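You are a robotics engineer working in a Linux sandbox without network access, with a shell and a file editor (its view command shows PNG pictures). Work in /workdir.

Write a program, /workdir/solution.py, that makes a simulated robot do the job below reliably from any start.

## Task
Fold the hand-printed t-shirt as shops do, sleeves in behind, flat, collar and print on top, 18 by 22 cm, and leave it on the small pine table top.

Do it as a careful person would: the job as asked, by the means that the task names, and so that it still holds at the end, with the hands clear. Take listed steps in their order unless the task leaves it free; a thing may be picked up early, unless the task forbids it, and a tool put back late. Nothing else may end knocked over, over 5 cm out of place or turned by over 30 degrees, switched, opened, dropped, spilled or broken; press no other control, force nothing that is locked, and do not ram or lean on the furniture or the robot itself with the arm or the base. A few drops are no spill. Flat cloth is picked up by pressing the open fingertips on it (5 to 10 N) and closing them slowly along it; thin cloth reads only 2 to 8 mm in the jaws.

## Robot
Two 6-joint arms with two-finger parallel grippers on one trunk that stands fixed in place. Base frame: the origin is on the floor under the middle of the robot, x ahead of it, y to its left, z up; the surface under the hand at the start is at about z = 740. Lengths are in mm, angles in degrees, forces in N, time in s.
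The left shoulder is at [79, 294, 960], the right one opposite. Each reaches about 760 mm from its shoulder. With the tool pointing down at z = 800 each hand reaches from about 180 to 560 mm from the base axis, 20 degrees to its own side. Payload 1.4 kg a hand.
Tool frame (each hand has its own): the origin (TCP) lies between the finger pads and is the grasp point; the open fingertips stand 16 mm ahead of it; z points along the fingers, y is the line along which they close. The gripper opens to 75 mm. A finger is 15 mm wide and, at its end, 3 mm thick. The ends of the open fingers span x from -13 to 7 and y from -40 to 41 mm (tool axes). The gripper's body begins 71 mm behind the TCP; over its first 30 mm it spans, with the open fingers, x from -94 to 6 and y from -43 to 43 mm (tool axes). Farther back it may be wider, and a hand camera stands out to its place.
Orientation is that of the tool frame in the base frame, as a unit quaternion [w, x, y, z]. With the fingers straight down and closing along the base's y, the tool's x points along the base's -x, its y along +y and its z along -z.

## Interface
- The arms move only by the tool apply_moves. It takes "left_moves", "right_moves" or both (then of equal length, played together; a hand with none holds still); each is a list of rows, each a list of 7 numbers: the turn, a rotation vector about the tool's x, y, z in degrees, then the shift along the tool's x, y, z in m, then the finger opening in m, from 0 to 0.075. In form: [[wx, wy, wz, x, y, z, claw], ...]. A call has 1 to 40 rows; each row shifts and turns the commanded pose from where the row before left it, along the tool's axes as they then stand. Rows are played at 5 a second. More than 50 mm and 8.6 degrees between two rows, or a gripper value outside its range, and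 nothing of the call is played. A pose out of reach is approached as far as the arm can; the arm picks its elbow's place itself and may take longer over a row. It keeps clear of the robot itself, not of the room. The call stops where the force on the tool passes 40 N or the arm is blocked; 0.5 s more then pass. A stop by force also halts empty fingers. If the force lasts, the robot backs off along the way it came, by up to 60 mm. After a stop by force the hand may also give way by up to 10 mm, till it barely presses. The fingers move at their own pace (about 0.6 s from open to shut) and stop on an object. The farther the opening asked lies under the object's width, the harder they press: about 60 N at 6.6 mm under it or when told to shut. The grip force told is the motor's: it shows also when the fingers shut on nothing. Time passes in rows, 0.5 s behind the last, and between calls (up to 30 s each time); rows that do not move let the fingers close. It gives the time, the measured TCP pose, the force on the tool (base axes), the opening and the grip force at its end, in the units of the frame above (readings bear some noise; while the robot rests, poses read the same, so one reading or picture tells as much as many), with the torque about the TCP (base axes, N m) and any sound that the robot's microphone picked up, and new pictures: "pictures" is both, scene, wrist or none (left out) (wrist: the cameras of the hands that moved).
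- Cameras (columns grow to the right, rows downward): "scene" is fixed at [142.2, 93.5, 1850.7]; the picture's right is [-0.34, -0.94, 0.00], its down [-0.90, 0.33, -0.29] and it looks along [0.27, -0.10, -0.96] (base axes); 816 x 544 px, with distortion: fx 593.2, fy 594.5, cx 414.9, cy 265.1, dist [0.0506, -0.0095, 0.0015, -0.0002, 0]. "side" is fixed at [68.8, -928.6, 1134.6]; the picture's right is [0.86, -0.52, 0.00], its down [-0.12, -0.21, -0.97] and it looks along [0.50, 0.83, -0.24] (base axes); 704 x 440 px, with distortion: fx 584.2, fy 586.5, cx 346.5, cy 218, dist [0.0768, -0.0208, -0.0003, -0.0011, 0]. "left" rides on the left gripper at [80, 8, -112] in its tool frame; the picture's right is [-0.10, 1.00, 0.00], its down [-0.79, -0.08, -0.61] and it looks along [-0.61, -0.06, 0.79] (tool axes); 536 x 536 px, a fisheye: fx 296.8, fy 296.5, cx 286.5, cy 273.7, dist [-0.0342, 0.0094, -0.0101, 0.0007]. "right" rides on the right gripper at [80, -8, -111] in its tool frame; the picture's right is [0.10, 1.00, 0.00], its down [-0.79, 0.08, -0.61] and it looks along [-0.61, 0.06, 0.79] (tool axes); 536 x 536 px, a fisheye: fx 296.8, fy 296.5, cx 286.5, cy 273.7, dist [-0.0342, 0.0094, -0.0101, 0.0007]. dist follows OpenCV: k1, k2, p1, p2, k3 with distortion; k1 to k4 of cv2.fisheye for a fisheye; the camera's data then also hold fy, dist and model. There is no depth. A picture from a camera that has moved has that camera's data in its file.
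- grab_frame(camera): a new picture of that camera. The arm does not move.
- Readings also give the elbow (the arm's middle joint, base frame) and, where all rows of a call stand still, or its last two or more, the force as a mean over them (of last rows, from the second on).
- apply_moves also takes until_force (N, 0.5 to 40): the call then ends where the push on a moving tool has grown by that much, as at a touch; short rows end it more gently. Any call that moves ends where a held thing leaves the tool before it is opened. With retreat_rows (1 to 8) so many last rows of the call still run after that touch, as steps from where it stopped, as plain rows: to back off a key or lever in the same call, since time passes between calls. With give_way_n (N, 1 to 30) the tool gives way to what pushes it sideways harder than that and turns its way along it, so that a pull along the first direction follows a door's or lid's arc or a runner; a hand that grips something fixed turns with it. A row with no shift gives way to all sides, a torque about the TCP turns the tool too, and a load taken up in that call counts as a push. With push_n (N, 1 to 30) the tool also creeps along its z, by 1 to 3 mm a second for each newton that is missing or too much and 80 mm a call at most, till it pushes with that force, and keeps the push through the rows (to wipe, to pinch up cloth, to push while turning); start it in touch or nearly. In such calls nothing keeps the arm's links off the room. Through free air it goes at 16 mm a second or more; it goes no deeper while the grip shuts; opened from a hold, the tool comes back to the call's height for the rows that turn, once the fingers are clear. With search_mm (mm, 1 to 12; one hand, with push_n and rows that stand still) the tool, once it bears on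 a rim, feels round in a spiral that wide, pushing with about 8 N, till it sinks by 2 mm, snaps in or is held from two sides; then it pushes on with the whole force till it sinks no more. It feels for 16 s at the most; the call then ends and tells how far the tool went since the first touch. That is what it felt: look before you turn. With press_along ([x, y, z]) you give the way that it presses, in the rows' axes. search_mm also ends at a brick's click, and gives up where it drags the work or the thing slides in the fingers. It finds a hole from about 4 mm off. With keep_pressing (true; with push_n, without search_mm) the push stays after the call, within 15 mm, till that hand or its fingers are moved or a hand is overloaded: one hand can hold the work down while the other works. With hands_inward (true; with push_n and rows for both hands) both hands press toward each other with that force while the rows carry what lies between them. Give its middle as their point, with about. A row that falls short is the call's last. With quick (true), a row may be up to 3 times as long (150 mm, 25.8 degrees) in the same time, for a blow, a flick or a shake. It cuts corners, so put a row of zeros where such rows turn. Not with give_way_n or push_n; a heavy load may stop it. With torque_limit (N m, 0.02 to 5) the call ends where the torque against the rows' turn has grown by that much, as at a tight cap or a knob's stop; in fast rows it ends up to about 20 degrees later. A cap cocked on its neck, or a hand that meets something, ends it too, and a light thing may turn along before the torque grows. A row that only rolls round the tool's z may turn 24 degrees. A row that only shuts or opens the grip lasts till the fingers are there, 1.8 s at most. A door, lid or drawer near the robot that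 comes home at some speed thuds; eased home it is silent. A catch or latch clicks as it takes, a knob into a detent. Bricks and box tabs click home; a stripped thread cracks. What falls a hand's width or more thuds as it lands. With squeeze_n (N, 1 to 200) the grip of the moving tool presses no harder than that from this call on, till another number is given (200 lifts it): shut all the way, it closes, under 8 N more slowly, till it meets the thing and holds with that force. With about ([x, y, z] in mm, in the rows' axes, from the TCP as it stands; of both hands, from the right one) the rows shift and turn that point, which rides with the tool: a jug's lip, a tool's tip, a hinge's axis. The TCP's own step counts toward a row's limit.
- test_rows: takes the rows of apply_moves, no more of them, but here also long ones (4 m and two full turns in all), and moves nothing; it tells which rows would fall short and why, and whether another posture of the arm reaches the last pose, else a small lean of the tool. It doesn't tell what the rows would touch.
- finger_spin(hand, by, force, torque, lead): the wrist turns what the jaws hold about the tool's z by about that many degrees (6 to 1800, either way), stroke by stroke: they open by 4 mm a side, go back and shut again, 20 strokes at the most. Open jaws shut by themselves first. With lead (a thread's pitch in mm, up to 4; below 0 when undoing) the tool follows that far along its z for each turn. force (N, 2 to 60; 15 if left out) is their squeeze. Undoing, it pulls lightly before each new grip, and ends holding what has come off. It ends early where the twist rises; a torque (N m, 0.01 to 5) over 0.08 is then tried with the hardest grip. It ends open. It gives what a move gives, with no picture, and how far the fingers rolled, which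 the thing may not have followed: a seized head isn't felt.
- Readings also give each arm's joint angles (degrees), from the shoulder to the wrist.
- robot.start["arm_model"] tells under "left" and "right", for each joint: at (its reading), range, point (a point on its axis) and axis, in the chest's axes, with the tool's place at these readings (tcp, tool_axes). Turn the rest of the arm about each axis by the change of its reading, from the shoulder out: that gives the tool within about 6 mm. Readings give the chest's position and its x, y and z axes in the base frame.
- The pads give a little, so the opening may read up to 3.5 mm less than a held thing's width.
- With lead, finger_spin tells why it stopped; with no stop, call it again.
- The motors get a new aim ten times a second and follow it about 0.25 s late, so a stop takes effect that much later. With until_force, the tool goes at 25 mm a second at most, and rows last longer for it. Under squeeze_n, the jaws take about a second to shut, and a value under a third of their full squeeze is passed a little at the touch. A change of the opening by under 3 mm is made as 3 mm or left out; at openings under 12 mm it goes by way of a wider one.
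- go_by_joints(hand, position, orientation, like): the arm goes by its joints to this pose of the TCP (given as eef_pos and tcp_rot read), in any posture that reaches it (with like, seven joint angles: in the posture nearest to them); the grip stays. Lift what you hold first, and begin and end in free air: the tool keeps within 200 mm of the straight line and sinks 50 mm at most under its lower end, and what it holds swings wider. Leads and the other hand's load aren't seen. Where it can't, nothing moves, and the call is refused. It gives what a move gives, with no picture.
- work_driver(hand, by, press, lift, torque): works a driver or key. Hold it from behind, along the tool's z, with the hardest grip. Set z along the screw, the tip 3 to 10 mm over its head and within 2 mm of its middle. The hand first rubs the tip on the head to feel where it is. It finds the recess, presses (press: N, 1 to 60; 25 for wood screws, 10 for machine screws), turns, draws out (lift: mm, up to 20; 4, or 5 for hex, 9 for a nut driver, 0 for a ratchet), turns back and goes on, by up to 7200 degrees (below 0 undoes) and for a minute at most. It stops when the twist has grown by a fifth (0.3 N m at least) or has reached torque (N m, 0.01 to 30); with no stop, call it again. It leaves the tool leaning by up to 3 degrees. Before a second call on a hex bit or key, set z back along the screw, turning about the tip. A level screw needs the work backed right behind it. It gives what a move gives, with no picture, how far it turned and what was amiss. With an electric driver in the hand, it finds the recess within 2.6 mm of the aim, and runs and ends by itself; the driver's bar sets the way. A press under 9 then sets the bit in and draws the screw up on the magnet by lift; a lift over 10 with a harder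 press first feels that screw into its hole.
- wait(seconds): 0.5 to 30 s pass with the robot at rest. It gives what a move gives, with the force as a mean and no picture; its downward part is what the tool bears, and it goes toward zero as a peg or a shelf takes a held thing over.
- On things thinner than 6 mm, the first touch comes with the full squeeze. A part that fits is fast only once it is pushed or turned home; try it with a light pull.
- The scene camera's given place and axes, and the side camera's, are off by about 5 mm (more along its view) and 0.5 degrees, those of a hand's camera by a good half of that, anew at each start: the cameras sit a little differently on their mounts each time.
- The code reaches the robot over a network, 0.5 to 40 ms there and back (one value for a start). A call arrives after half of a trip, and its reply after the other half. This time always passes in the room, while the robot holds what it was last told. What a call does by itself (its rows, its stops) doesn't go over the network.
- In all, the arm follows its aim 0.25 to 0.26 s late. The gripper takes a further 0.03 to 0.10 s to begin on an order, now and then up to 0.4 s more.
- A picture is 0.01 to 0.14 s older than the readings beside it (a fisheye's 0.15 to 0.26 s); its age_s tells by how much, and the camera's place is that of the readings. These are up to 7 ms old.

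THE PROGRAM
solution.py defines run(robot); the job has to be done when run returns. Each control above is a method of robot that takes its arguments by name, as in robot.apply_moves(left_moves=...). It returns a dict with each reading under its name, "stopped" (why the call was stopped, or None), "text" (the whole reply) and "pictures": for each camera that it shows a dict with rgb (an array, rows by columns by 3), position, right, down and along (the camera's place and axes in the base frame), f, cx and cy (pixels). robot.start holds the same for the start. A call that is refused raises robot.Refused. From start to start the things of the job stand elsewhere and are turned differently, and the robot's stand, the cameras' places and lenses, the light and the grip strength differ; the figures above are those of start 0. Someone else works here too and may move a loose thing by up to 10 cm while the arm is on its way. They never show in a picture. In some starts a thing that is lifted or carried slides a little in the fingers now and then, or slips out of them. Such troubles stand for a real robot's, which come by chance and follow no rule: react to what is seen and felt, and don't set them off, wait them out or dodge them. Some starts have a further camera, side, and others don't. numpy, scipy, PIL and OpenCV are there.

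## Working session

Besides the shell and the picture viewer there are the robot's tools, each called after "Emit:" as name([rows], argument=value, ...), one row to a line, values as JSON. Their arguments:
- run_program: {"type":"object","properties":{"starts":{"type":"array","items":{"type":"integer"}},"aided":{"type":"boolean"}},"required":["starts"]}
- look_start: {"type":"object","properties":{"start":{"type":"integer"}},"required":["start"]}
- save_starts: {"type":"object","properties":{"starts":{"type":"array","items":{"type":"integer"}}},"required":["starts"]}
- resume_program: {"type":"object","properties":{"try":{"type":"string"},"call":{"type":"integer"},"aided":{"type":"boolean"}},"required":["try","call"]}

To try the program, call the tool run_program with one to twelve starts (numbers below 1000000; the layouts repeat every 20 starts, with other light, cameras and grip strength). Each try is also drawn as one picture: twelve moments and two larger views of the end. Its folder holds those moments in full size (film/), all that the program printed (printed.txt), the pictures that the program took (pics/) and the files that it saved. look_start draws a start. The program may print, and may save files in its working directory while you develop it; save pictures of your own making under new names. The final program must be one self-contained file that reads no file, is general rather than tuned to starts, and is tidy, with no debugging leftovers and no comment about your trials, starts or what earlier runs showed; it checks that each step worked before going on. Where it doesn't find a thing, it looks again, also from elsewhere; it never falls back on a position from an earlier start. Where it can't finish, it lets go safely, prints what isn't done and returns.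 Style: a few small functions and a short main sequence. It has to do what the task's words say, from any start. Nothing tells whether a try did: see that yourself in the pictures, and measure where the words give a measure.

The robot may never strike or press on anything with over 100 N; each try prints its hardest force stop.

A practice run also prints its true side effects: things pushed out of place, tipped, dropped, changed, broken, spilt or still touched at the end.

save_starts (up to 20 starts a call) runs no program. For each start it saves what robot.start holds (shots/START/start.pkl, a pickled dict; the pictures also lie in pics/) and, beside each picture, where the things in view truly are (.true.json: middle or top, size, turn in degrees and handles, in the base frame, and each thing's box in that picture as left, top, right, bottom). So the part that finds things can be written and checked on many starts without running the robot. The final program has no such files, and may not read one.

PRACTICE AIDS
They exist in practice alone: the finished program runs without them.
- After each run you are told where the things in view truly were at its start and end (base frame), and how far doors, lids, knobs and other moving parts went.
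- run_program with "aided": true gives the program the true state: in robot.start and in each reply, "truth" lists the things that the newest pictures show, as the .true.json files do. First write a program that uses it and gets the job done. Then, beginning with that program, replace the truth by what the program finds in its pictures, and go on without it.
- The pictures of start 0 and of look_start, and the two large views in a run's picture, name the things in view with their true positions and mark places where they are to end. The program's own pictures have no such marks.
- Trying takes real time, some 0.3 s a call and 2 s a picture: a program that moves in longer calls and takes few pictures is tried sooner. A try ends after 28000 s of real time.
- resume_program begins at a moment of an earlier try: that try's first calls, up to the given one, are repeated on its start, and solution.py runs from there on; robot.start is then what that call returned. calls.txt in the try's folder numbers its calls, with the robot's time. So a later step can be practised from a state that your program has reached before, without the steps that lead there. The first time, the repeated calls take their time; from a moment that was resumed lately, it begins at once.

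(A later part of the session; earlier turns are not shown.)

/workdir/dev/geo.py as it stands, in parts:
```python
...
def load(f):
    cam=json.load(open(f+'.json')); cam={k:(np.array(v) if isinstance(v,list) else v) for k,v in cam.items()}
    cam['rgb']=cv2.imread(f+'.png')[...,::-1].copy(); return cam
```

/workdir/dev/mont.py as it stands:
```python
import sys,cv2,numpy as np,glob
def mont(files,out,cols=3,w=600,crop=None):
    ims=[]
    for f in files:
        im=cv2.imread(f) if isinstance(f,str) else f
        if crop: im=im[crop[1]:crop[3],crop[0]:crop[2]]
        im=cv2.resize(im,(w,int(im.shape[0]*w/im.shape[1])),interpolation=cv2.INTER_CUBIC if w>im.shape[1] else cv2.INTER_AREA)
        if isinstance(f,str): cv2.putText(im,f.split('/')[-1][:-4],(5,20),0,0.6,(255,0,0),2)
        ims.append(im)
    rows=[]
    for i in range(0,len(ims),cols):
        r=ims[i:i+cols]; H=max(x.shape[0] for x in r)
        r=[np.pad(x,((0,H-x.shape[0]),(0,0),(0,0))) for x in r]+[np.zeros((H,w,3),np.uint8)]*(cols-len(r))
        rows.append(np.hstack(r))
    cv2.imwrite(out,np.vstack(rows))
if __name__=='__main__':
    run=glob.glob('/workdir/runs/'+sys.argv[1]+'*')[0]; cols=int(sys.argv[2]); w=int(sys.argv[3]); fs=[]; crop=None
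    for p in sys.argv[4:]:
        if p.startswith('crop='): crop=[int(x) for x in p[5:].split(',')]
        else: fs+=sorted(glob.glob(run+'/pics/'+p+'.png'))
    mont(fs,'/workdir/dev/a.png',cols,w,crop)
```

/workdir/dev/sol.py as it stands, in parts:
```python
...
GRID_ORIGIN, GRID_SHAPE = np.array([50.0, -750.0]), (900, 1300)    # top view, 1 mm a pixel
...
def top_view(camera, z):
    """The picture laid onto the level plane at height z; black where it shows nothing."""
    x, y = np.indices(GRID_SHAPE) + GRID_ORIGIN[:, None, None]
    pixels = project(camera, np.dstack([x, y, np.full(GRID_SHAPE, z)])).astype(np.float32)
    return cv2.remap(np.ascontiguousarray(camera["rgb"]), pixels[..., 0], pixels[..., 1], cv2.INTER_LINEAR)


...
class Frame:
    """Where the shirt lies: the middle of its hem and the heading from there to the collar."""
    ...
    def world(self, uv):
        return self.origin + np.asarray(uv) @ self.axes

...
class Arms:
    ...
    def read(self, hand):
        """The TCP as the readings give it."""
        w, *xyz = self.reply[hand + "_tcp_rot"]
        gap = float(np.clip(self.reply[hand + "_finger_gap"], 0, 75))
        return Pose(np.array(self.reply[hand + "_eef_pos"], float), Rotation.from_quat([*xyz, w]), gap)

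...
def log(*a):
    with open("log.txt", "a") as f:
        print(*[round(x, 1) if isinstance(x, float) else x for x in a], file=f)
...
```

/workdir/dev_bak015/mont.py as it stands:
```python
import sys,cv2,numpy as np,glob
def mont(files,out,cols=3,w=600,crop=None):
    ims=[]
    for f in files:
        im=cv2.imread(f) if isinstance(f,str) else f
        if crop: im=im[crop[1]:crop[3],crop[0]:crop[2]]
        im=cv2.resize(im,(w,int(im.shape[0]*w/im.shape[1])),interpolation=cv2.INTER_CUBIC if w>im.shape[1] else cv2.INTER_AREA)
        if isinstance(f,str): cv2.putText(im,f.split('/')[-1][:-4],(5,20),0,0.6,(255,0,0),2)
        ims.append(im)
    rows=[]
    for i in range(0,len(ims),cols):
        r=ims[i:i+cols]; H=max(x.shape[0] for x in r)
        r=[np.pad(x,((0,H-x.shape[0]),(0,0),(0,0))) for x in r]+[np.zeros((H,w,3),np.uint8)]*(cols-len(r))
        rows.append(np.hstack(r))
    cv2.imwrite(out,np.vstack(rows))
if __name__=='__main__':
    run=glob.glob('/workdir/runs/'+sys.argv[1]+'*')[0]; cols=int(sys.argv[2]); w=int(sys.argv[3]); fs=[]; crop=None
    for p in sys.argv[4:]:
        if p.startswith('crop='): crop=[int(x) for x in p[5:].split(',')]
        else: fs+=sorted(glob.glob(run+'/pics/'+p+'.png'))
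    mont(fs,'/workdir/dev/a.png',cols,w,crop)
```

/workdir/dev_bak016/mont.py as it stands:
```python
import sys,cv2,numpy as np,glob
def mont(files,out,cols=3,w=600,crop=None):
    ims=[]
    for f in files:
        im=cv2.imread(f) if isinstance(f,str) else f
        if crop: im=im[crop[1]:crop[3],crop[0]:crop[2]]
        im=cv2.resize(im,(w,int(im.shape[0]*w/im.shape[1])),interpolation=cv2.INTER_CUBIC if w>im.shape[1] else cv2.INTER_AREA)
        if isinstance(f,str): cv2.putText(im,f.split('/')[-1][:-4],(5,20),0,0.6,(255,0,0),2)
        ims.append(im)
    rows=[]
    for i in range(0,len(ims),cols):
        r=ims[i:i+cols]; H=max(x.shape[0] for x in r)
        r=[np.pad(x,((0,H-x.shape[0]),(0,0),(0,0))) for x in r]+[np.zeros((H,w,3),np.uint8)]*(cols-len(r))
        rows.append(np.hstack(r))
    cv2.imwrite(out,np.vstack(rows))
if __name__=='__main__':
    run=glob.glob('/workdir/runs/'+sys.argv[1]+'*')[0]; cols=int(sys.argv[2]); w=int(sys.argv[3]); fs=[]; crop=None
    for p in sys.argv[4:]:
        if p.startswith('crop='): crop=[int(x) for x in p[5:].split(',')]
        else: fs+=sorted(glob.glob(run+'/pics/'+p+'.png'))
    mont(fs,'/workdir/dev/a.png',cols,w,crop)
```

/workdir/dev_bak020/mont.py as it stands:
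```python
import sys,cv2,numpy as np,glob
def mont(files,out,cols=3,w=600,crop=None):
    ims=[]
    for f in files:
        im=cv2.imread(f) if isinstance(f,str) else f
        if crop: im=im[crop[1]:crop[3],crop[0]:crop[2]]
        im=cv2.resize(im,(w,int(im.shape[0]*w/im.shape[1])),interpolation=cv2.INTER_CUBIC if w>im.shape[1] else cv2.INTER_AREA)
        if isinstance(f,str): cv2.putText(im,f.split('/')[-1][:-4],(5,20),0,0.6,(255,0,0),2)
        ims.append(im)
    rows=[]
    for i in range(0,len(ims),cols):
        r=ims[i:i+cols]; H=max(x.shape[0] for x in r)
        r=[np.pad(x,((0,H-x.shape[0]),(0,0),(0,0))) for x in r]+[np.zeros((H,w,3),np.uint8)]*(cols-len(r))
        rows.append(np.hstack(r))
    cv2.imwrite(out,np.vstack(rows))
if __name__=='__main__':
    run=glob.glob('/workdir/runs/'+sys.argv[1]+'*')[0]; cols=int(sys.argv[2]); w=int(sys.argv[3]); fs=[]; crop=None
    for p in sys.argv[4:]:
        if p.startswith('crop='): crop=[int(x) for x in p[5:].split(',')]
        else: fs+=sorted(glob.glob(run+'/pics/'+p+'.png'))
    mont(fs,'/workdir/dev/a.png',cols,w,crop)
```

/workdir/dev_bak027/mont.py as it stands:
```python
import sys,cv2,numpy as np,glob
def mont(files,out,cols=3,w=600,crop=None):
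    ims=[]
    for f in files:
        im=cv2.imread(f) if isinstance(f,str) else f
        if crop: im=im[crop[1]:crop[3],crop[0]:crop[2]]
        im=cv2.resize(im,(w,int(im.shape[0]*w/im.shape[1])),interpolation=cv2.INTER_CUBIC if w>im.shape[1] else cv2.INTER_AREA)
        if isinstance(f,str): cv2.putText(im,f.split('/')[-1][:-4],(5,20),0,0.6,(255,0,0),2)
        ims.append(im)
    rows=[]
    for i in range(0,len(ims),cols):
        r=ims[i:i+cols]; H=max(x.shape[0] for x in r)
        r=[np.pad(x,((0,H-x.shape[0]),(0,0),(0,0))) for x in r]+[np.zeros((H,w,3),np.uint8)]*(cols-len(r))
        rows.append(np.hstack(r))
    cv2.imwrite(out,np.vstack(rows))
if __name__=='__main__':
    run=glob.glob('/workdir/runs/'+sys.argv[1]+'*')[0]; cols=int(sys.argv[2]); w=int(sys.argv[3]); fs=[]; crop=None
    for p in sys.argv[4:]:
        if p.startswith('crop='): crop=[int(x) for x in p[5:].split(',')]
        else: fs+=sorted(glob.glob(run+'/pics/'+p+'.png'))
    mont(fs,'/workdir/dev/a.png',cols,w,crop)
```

View /workdir/dev/a.png

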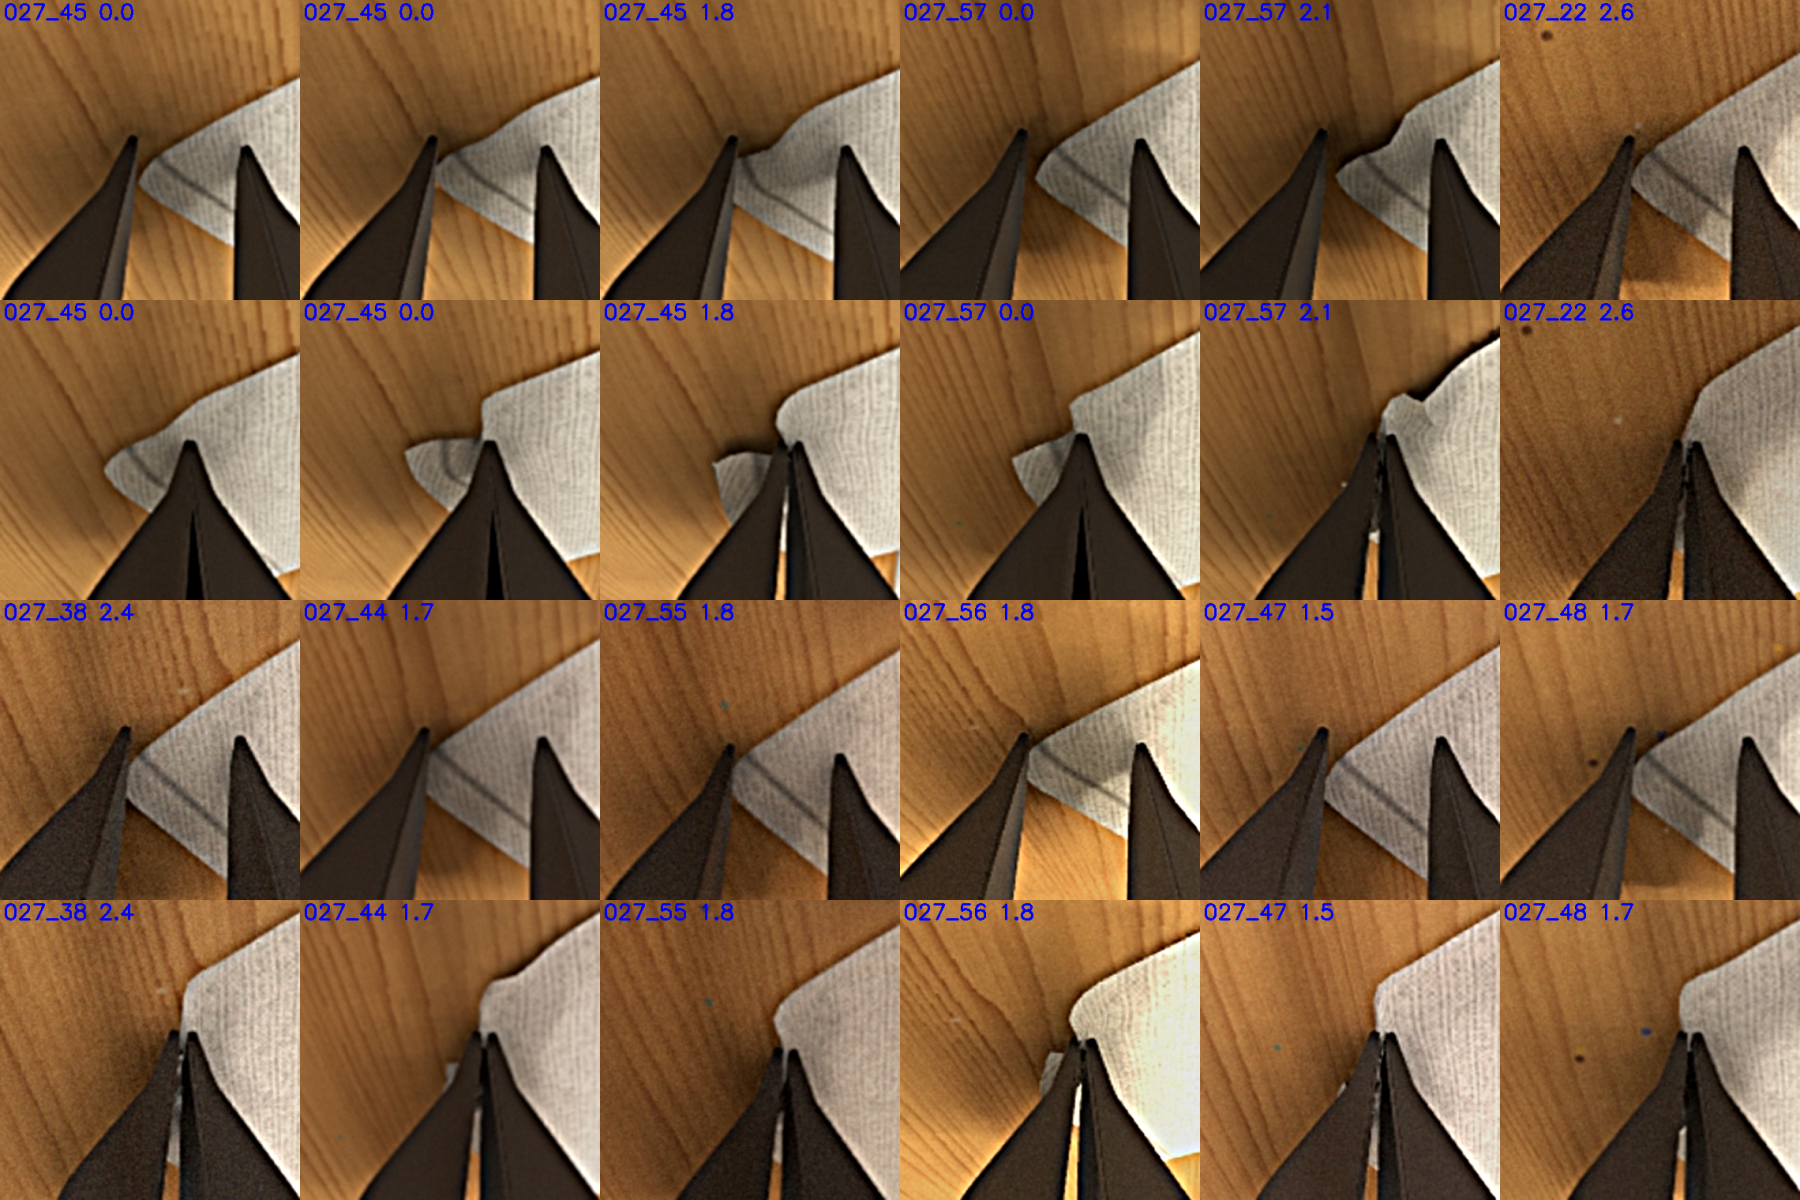

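```bash
cd /workdir && cat dev/t18.py; python3 dev/t18.py 027 38,46,54,44,47,56; for s in 22 38 44 45 46 47 48 53 54 55 56 57; do echo -n "$s "; grep -E "shoulders|hemfit|  hem " runs/027_start$s/log.txt | tr '\n' ' '; grep -E "miss (left|right)" runs/027_start$s/log.txt | tail -2 | cut -d']' -f1 | tr '\n' ' '; echo; done
```

```text
# side views during the last fold
import sys,glob,re,json; sys.path.insert(0,'/workdir/dev')
from mont import mont
import cv2, numpy as np
import sol; from sol import *
sol.log=lambda *a:None
def cam(f):
    c=json.load(open(f[:-4]+'.json')); c={k:(np.array(v) if isinstance(v,list) else v) for k,v in c.items()}; c['rgb']=cv2.imread(f)[...,::-1].copy(); return c
ims=[]
for s in sys.argv[2].split(','):
    d='/workdir/runs/%s_start%s'%(sys.argv[1],s)
    fs=sorted(glob.glob(d+'/pics/*_side.png'))
    for i in (1,2,3,4):
        c=cam(fs[i]); p=project(c,np.r_[420,10,820.]).astype(int)
        im=c['rgb'][max(p[1]-110,0):p[1]+90,max(p[0]-140,0):p[0]+140,::-1]
        im=cv2.resize(im,None,fx=2,fy=2,interpolation=cv2.INTER_CUBIC)
        g=cv2.GaussianBlur(im,(0,0),8); im=cv2.addWeighted(im,1.6,g,-0.7,0)
        cv2.putText(im,s,(5,20),0,0.6,(255,0,0),2); ims.append(im)
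mont(ims,'/workdir/dev/a.png',4,480)
22    shoulders -165.0 -158.8    hemfit [194.7   0.3   0. ] [189.9  12.8  -0.1] 322    hem [519.5  12.2] -159.0    miss left [ 4.9 -4.8  2.     miss right [-2.8  0.6 -5.3 
38    shoulders -166.1 -162.3    hemfit [169.   -0.4   0. ] [171.2  20.6  -1.8] 233    hem [515.5  10.2] -164.1    miss left [ 2.3 -4.2 -5.3    miss right [-0.9  1.5  0.1 
44    shoulders -166.4 -161.9    hemfit [162.1   0.8   0. ] [168.3  19.1   2.3] 292    hem [521.6  20. ] -159.7    miss left [-4.1 -5.2 -1.1    miss right [-2.3  5.3  0.4 
45    shoulders -167.1 -162.1    hemfit [158.8   0.6   0. ] [159.3  17.8  -0.7] 269    hem [525.9  22.6] -162.8    miss left [-0.6  0.7 -4.1    miss right [-1.6  0.7  3.1 
46    shoulders -165.4 -164.6    hemfit [162.1  -0.8   0. ] [156.3  13.8  -0.3] 339    hem [525.3  23.1] -164.9    miss left [ 1.7 -2.5 -3.4    miss right [-0.5  1.3  1.7 
47    shoulders -170.1 -166.8    hemfit [158.8   0.2   0. ] [163.   10.5   0.1] 314    hem [528.1  24.8] -166.7    miss left [ 0.3 -4.3  2.2    miss right [-6.2  8.1 -1.2 
48    shoulders -163.3 -154.6    hemfit [210.4  -0.4   0. ] [203.7  14.5   0.4] 307    hem [519.1   7.6] -154.2    miss left [ 2.1 -1.2  0.9    miss right [ 0.6  2.3 -8.  
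53    shoulders -163.9 -166.7    hemfit [166.9   0.6   0. ] [173.2  21.1  -0.5] 191    hem [532.3  12.7] -167.2    miss left [ 6.8 -3.3  0.6    miss right [-4.1  2.8  0.8 
54    shoulders -166.1 -160.6    hemfit [173.6   0.3   0. ] [170.7  16.6  -1.4] 267    hem [518.9  13. ] -162.1    miss left [ 4.2 -0.6 -1.     miss right [-0.9  2.2 -6.1 
55    shoulders -167.2 -168.9    hemfit [163.2  -0.4   0. ] [171.5  26.7  -4. ] 246    hem [531.5   4.5] -172.9    miss left [ 5.1 -3.  -0.5    miss right [ 1.9 -0.   8.1 
56    shoulders -166.9 -170.3    hemfit [155.2  -0.2   0. ] [164.3  30.9  -3. ] 300    hem [531.1   3.5] -173.2    miss left [ 1.8 -2.7  4.2    miss right [-0.6  2.1  6.  
57    shoulders -170.1 -163.8    hemfit [174.2   0.8   0. ] [169.5   6.6   2.8] 170    hem [527.3  23.8] -161.0    miss left [ 2.9 -8.5 -3.2    miss right [ 2.5 -0.4 -2.7 
```

View /workdir/dev/a.png

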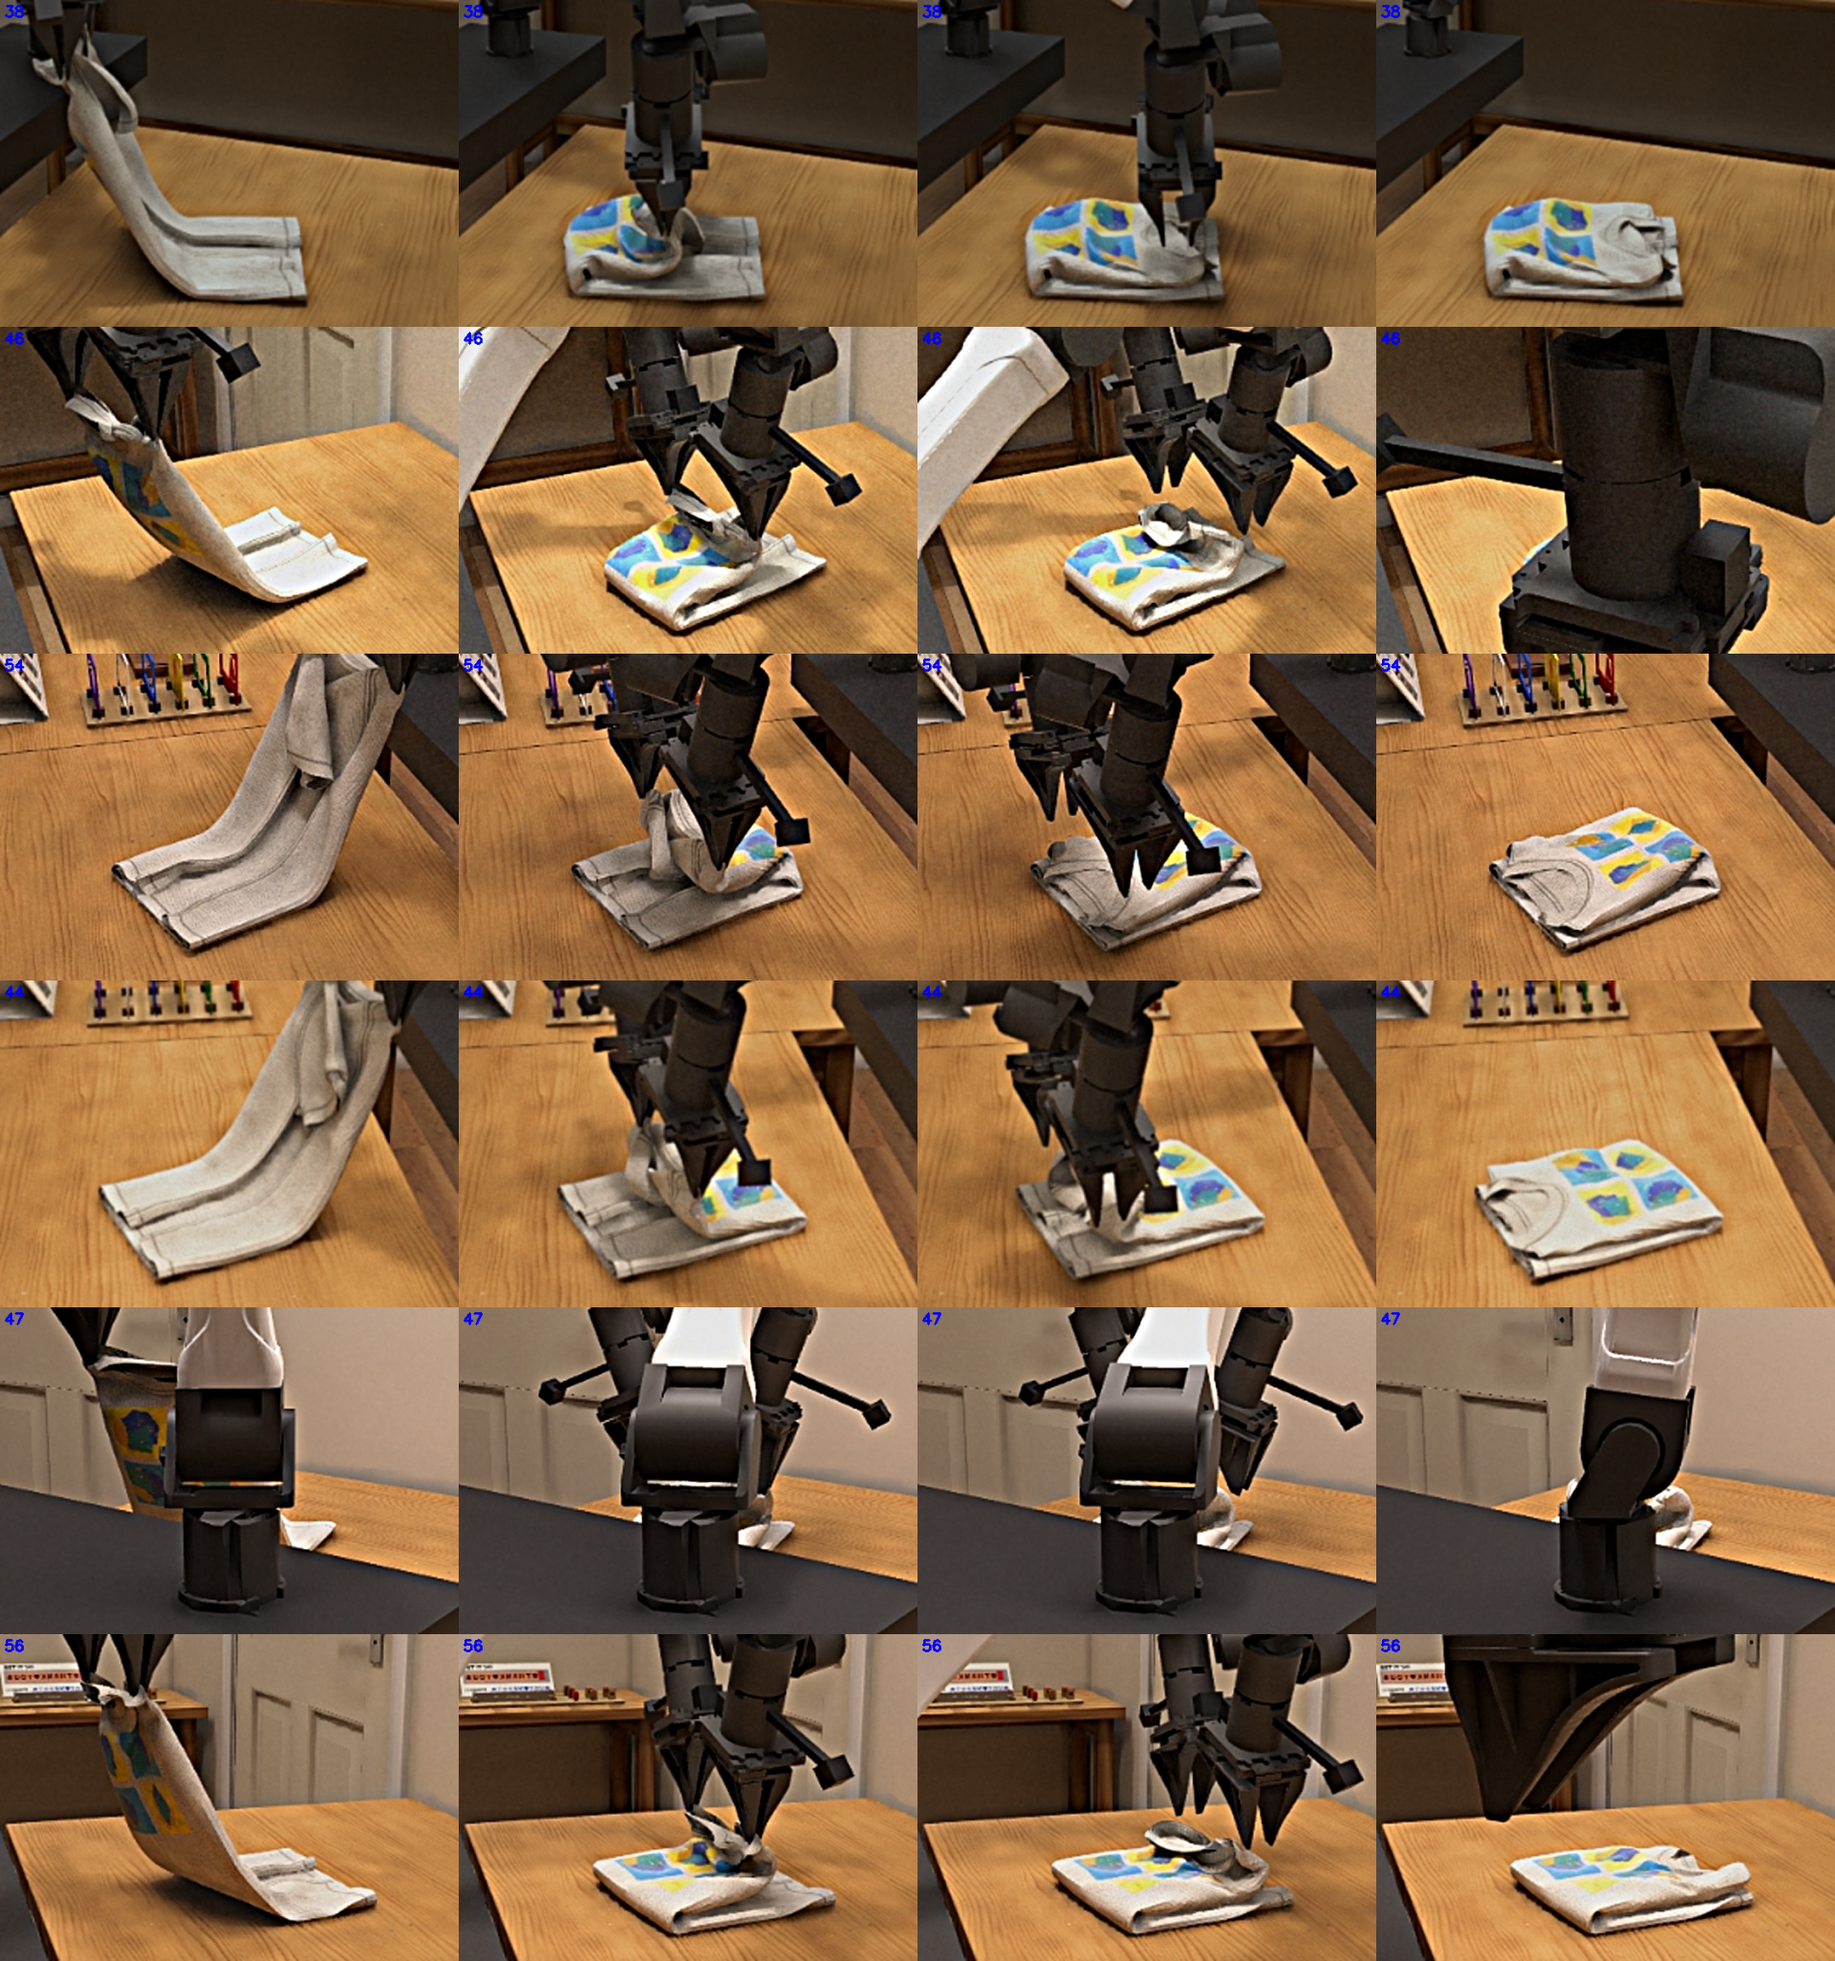

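```bash
cd /workdir && cat > dev/t28.py <<'EOF'
import sys,cv2
sys.path.insert(0,'/workdir/dev')
from mont import mont
ims=[]
for a in sys.argv[1:]:
    im=cv2.imread('/workdir/runs/'+a.replace('_','_start')+'/view_turned.png')[:,150:430]
    im=cv2.resize(im,None,fx=1.5,fy=1.5,interpolation=cv2.INTER_CUBIC)
    g=cv2.GaussianBlur(im,(0,0),8); im=cv2.addWeighted(im,2.6,g,-1.75,0)
    cv2.putText(im,a,(5,20),0,0.7,(255,0,0),2); ims.append(im)
mont(ims,'/workdir/dev/a.png',6,320)
EOF
python3 dev/t28.py 027_38 027_46 027_54 026_38 026_46 026_48 027_22 027_48 027_44 027_45 027_47 027_53 027_55 027_56 027_57 026_44 026_45 026_47
```

```text
(no output)
```

View /workdir/dev/a.png

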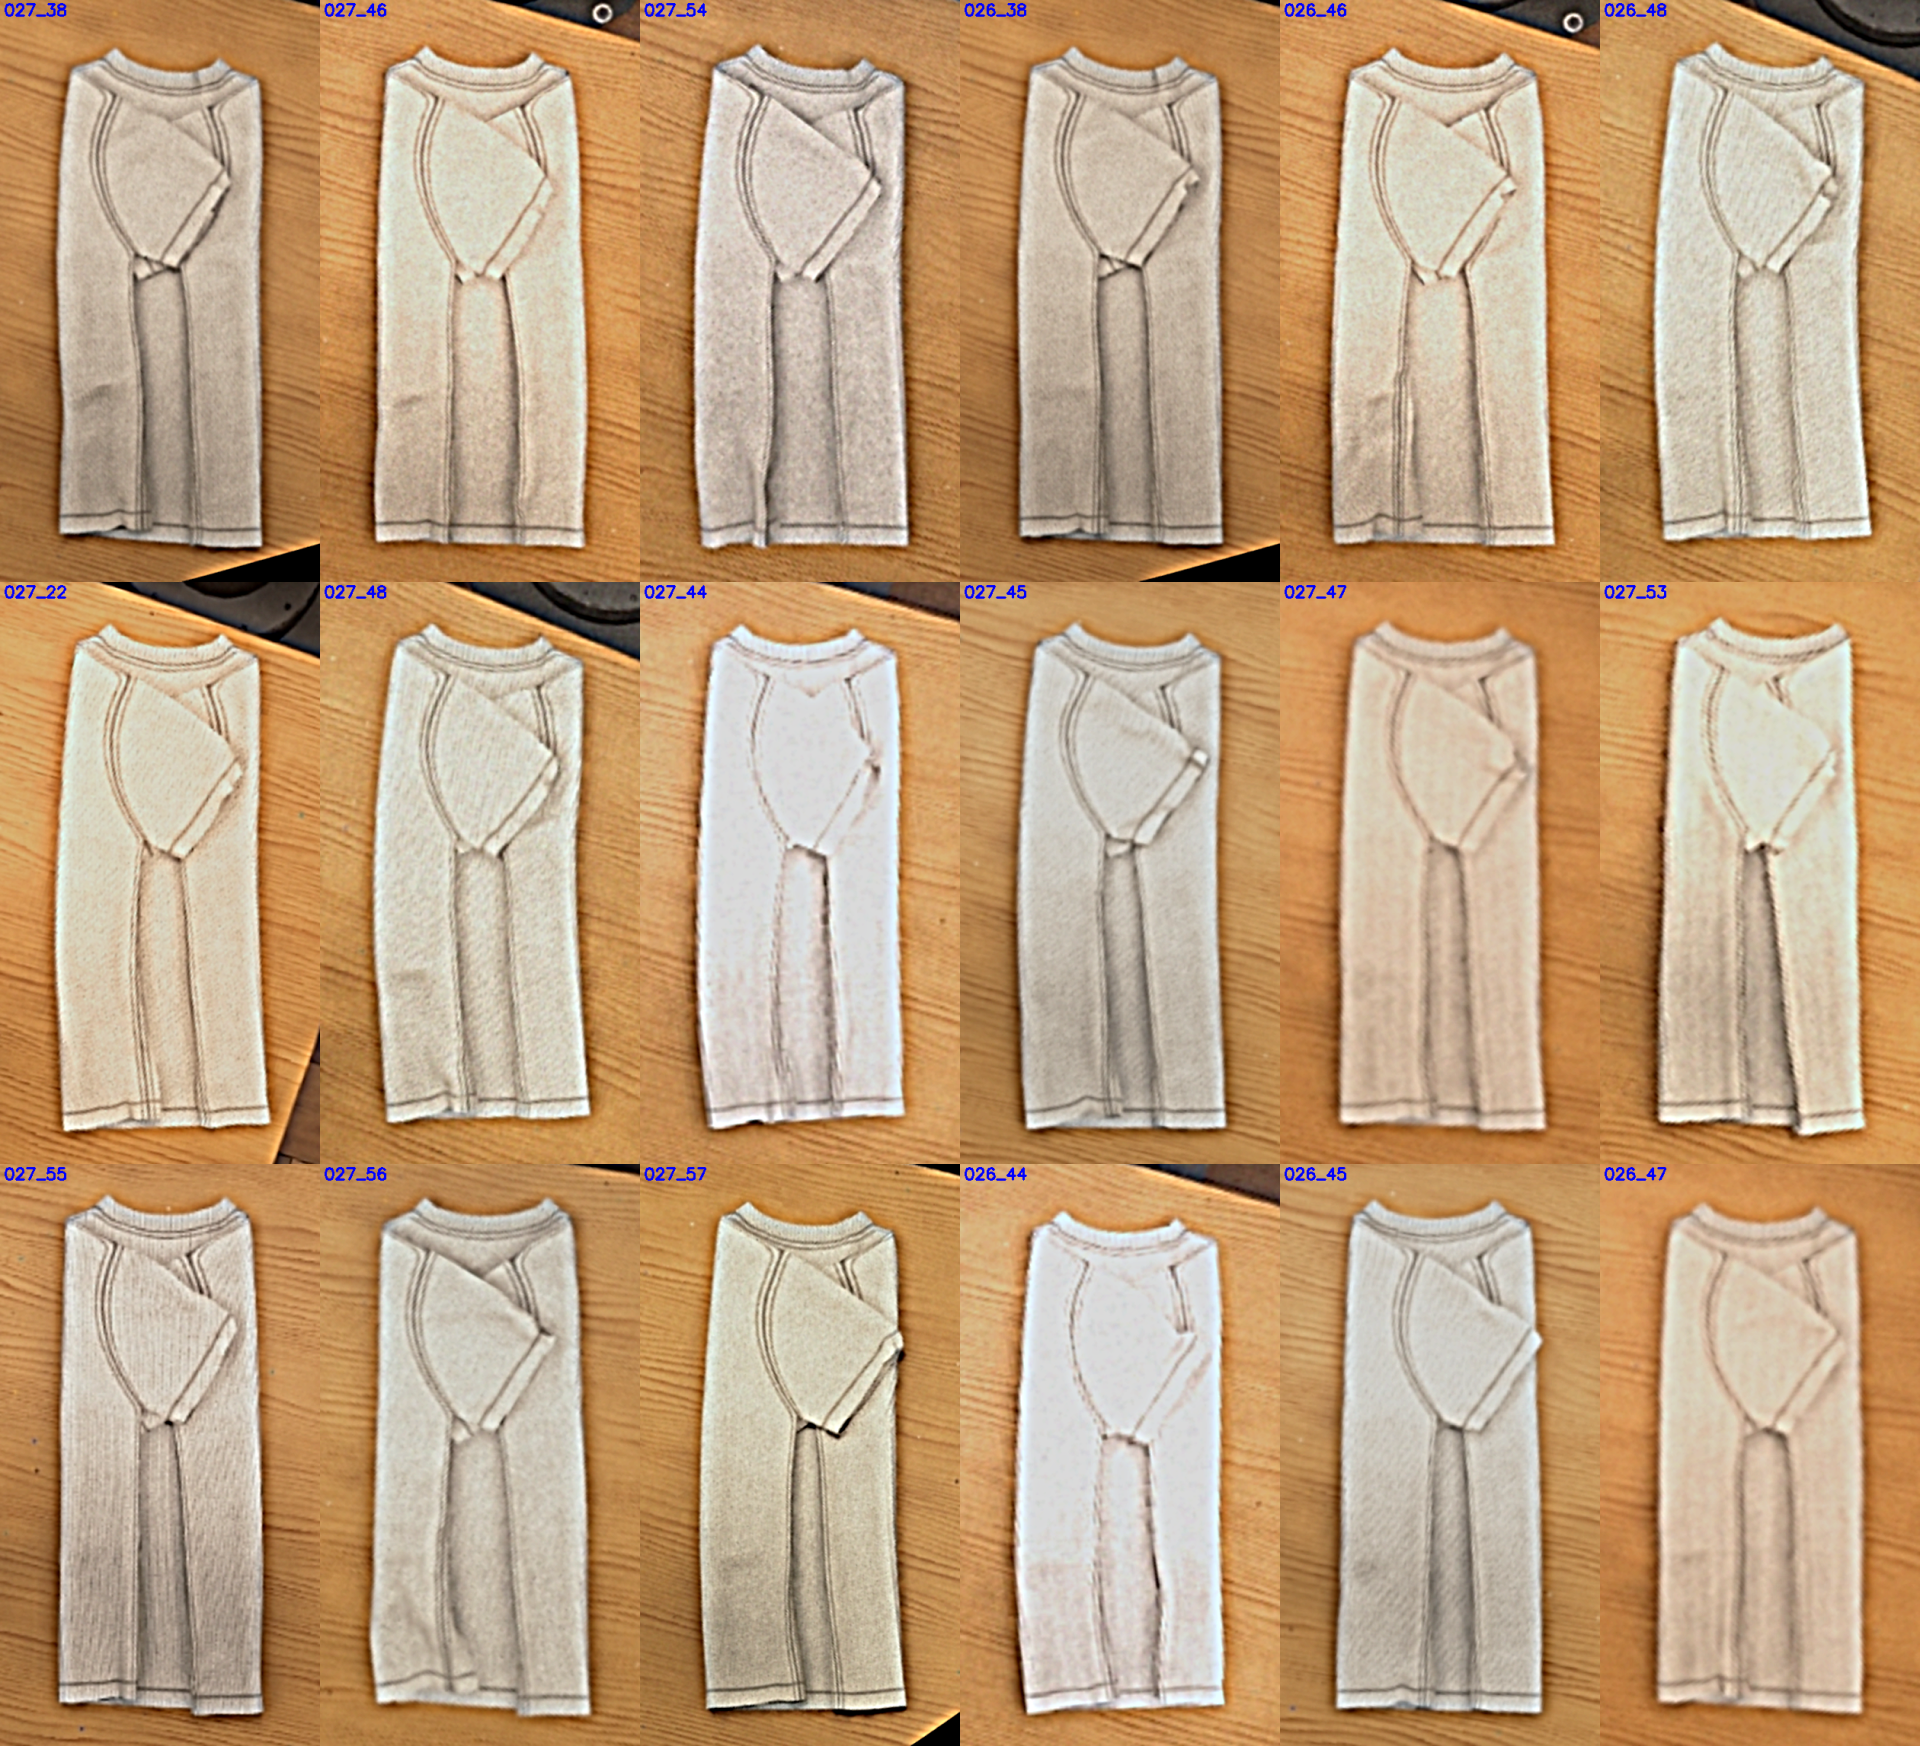

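```bash
cd /workdir && ls runs/027_start38 && sed -n 125,160p runs/027_start38/calls.txt | cut -c1-150; grep -n -E "^look|shoulders|calibrate|PACKET" runs/027_start38/log.txt | tail -22; grep -E "^\[" runs/027_start38/log.txt | sed -n '95,125p' | cut -c1-80; nproc
```

```text
calls.txt
film
film.png
log.txt
pics
printed.txt
solution.py
view_0_0.png
view_1_0.png
view_1_1.png
view_2_1.png
view_turned.png
125 156.9 s go_by_joints
126 158.6 s go_by_joints
127 158.6 s grab_frame
128 163.3 s apply_moves
129 164.8 s apply_moves
130 164.9 s grab_frame
131 165.9 s apply_moves
132 167.0 s apply_moves
133 168.1 s apply_moves
134 169.2 s apply_moves
135 170.4 s apply_moves
136 172.3 s apply_moves
137 172.3 s grab_frame
138 172.3 s grab_frame
139 176.5 s apply_moves
140 176.5 s grab_frame
141 176.5 s grab_frame
142 180.3 s apply_moves
143 181.2 s apply_moves
144 181.2 s grab_frame
145 182.5 s apply_moves
146 183.8 s apply_moves
147 183.8 s grab_frame
148 184.9 s apply_moves
149 186.6 s go_by_joints
150 188.3 s go_by_joints
151 188.3 s grab_frame
152 188.8 s grab_frame
153 188.8 s grab_frame
154 189.6 s apply_moves
155 193.7 s apply_moves
156 194.8 s apply_moves
157 195.7 s apply_moves
158 197.0 s apply_moves
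159 198.3 s apply_moves
160 199.8 s apply_moves
73:calibrate left [17.8  9.2 -8.   0.8  0.1  4.5] 154
75:calibrate right [13.5  7.2  3.2  1.3  1.1  5. ] 227
138:look [382.5 107.2] -67.7 stray 5.7 [94, 92, 89, 88, 88]
147:calibrate left [15.7  8.2 -5.2  0.9  0.4  4.1] 287
148:calibrate right [13.9  7.3 -0.3  0.2  1.7  5.1] 318
179:look [327.2 110.6] -90.5 stray 5.9 [95, 89, 87, 87, 88]
187:calibrate left [ 13.6   5.8 -10.6   1.2  -0.4   4.2] 255
188:calibrate right [13.5  5.8 -1.8  0.4  1.5  5.2] 185
204:calibrate left [13.2  4.2 -9.7  1.3 -0.6  4.1] 204
206:calibrate right [14.1  6.6 -2.   0.3  1.3  5.4] 145
269:look [325.7 115.9] -88.9 stray 4.6 [174, 177, 177, 177, 175]
278:calibrate left [ 11.8   7.4 -12.1   1.   -0.7   4.1] 389
279:calibrate right [17.8 10.5 -4.1 -0.4  1.9  5.8] 333
323:look [672.6  81.1] -162.8 stray 13.5 [175, 173, 177, 177, 168]
324:   shoulders -166.1 -162.3
332:calibrate left [ 16.2   3.2 -16.9   1.7   1.8   5.3] 172
333:calibrate right [ 18.3   7.  -10.1  -0.7   1.6   5.7] 125
349:calibrate left [ 15.8   3.9 -12.5   0.6   2.1   5.7] 102
351:calibrate right [16.2  7.5 -6.7 -0.7  2.5  4.9] 86
377:PACKET 182.1 221.4 120.8
406:PACKET 183.5 220.1 122.5
516:PACKET 184.1 216.4 124.4
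[95] t=147.3 real=1043 {'push_n': 2} stop=None
[96] t=149.0 real=1065 {'push_n': 2} stop=None
[97] t=150.6 real=1082 {'push_n': 2} stop=None
[98] t=152.1 real=1099 {'push_n': 2} stop=None
[99] t=153.4 real=1113 {'push_n': 2} stop=None
[100] t=154.9 real=1124 {} stop=None
[101] t=163.3 real=1134 {} stop=None
[102] t=164.8 real=1138 {'pictures': 'wrist'} stop=None
[103] t=165.9 real=1143 {} stop=None
[104] t=167.0 real=1152 {'push_n': 7.5} stop=None
[105] t=168.1 real=1165 {'push_n': 7.5} stop=None
[106] t=169.2 real=1177 {'push_n': 7.5} stop=None
[107] t=170.4 real=1191 {'push_n': 7.5, 'pictures': 'wrist'} stop=None
[108] t=172.3 real=1221 {'push_n': 7.5} stop=None
[109] t=176.5 real=1277 {} stop=None
[110] t=180.3 real=1334 {} stop=None
[111] t=181.2 real=1345 {} stop=None
[112] t=182.5 real=1367 {} stop=None
[113] t=183.8 real=1387 {} stop=None
[114] t=184.9 real=1397 {} stop=None
[115] t=189.6 real=1408 {} stop=None
[116] t=193.7 real=1413 {} stop=None
[117] t=194.8 real=1420 {} stop=None
[118] t=195.7 real=1431 {} stop=None
[119] t=197.0 real=1446 {} stop=None
[120] t=198.3 real=1459 {} stop=None
[121] t=199.8 real=1472 {} stop=None
[122] t=200.9 real=1480 {} stop=None
[123] t=202.0 real=1481 {} stop=None
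[124] t=206.6 real=1493 {} stop=None
[125] t=210.7 real=1498 {} stop=None
2
```

```bash
cd /workdir && cat > dev/t29.py <<'EOF'
# scene picture at the top of the last lift
import sys,cv2,glob,json,re,numpy as np
sys.path.insert(0,'/workdir/dev')
from mont import mont
import sol; from sol import *
sol.log=lambda *a:None
def cam(f):
    c=json.load(open(f[:-4]+'.json')); c={k:(np.array(v) if isinstance(v,list) else v) for k,v in c.items()}; c['rgb']=cv2.imread(f)[...,::-1].copy(); return c
ims=[]
for a in sys.argv[1:]:
    d='/workdir/runs/'+a.replace('_','_start')
    k=int(sorted(glob.glob(d+'/pics/*_side.png'))[1][-12:-9])
    c=cam(d+'/pics/%03d_scene.png'%(k+1)); v=top_view(c,760)
    t=open(d+'/log.txt').read(); m=re.search(r'  hem \[(.*)\] (\S+)',t); F=Frame([float(x) for x in m.group(1).split()],float(m.group(2)))
    uv=np.moveaxis(np.mgrid[330:-20:-0.6,140:-140:-0.6],0,-1); p=(F.world(uv)-GRID_ORIGIN).astype(np.float32)
    im=cv2.remap(v[...,::-1].copy(),p[...,1],p[...,0],cv2.INTER_CUBIC)
    g=cv2.GaussianBlur(im,(0,0),8); im=cv2.addWeighted(im,2.3,g,-1.4,0)
    cv2.putText(im,a,(5,20),0,0.7,(255,0,0),2); ims.append(im)
mont(ims,'/workdir/dev/a.png',6,320)
EOF
python3 dev/t29.py 027_38 027_46 027_54 026_38 026_46 026_48 027_22 027_48 027_44 027_45 027_47 027_53 027_55 027_56 027_57 026_44 026_45 026_47; cat dev/t23.py
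```

```text
# hand views at the shoulder pinch (before / after closing)
import sys,glob,cv2,numpy as np,re
sys.path.insert(0,'/workdir/dev')
from mont import mont
ims=[]
for a in sys.argv[1:]:
    d='/workdir/runs/'+a.replace('_','_start')
    R=sorted(int(f[-13:-10]) for f in glob.glob(d+'/pics/*_right.png')); L=sorted(int(f[-12:-9]) for f in glob.glob(d+'/pics/*_left.png'))
    side=int(sorted(glob.glob(d+'/pics/*_scene.png'))[0][-13:-10])
    both=[k for k in R if k in L]; k=both[-1]
    for h,js in (('left',(k,min(j for j in L if j>k))),('right',(k,min(j for j in R if j>k)))):
      for j in js:
        im=cv2.imread(d+'/pics/%03d_%s.png'%(j,h))[90:370,130:440]; im=cv2.resize(im,None,fx=2,fy=2,interpolation=cv2.INTER_CUBIC); g=cv2.GaussianBlur(im,(0,0),8); im=cv2.addWeighted(im,2.0,g,-1.1,0)
        cv2.putText(im,a+' '+h,(4,24),0,0.9,(255,0,0),2); ims.append(im)
mont(ims,'/workdir/dev/a.png',4,440)
```

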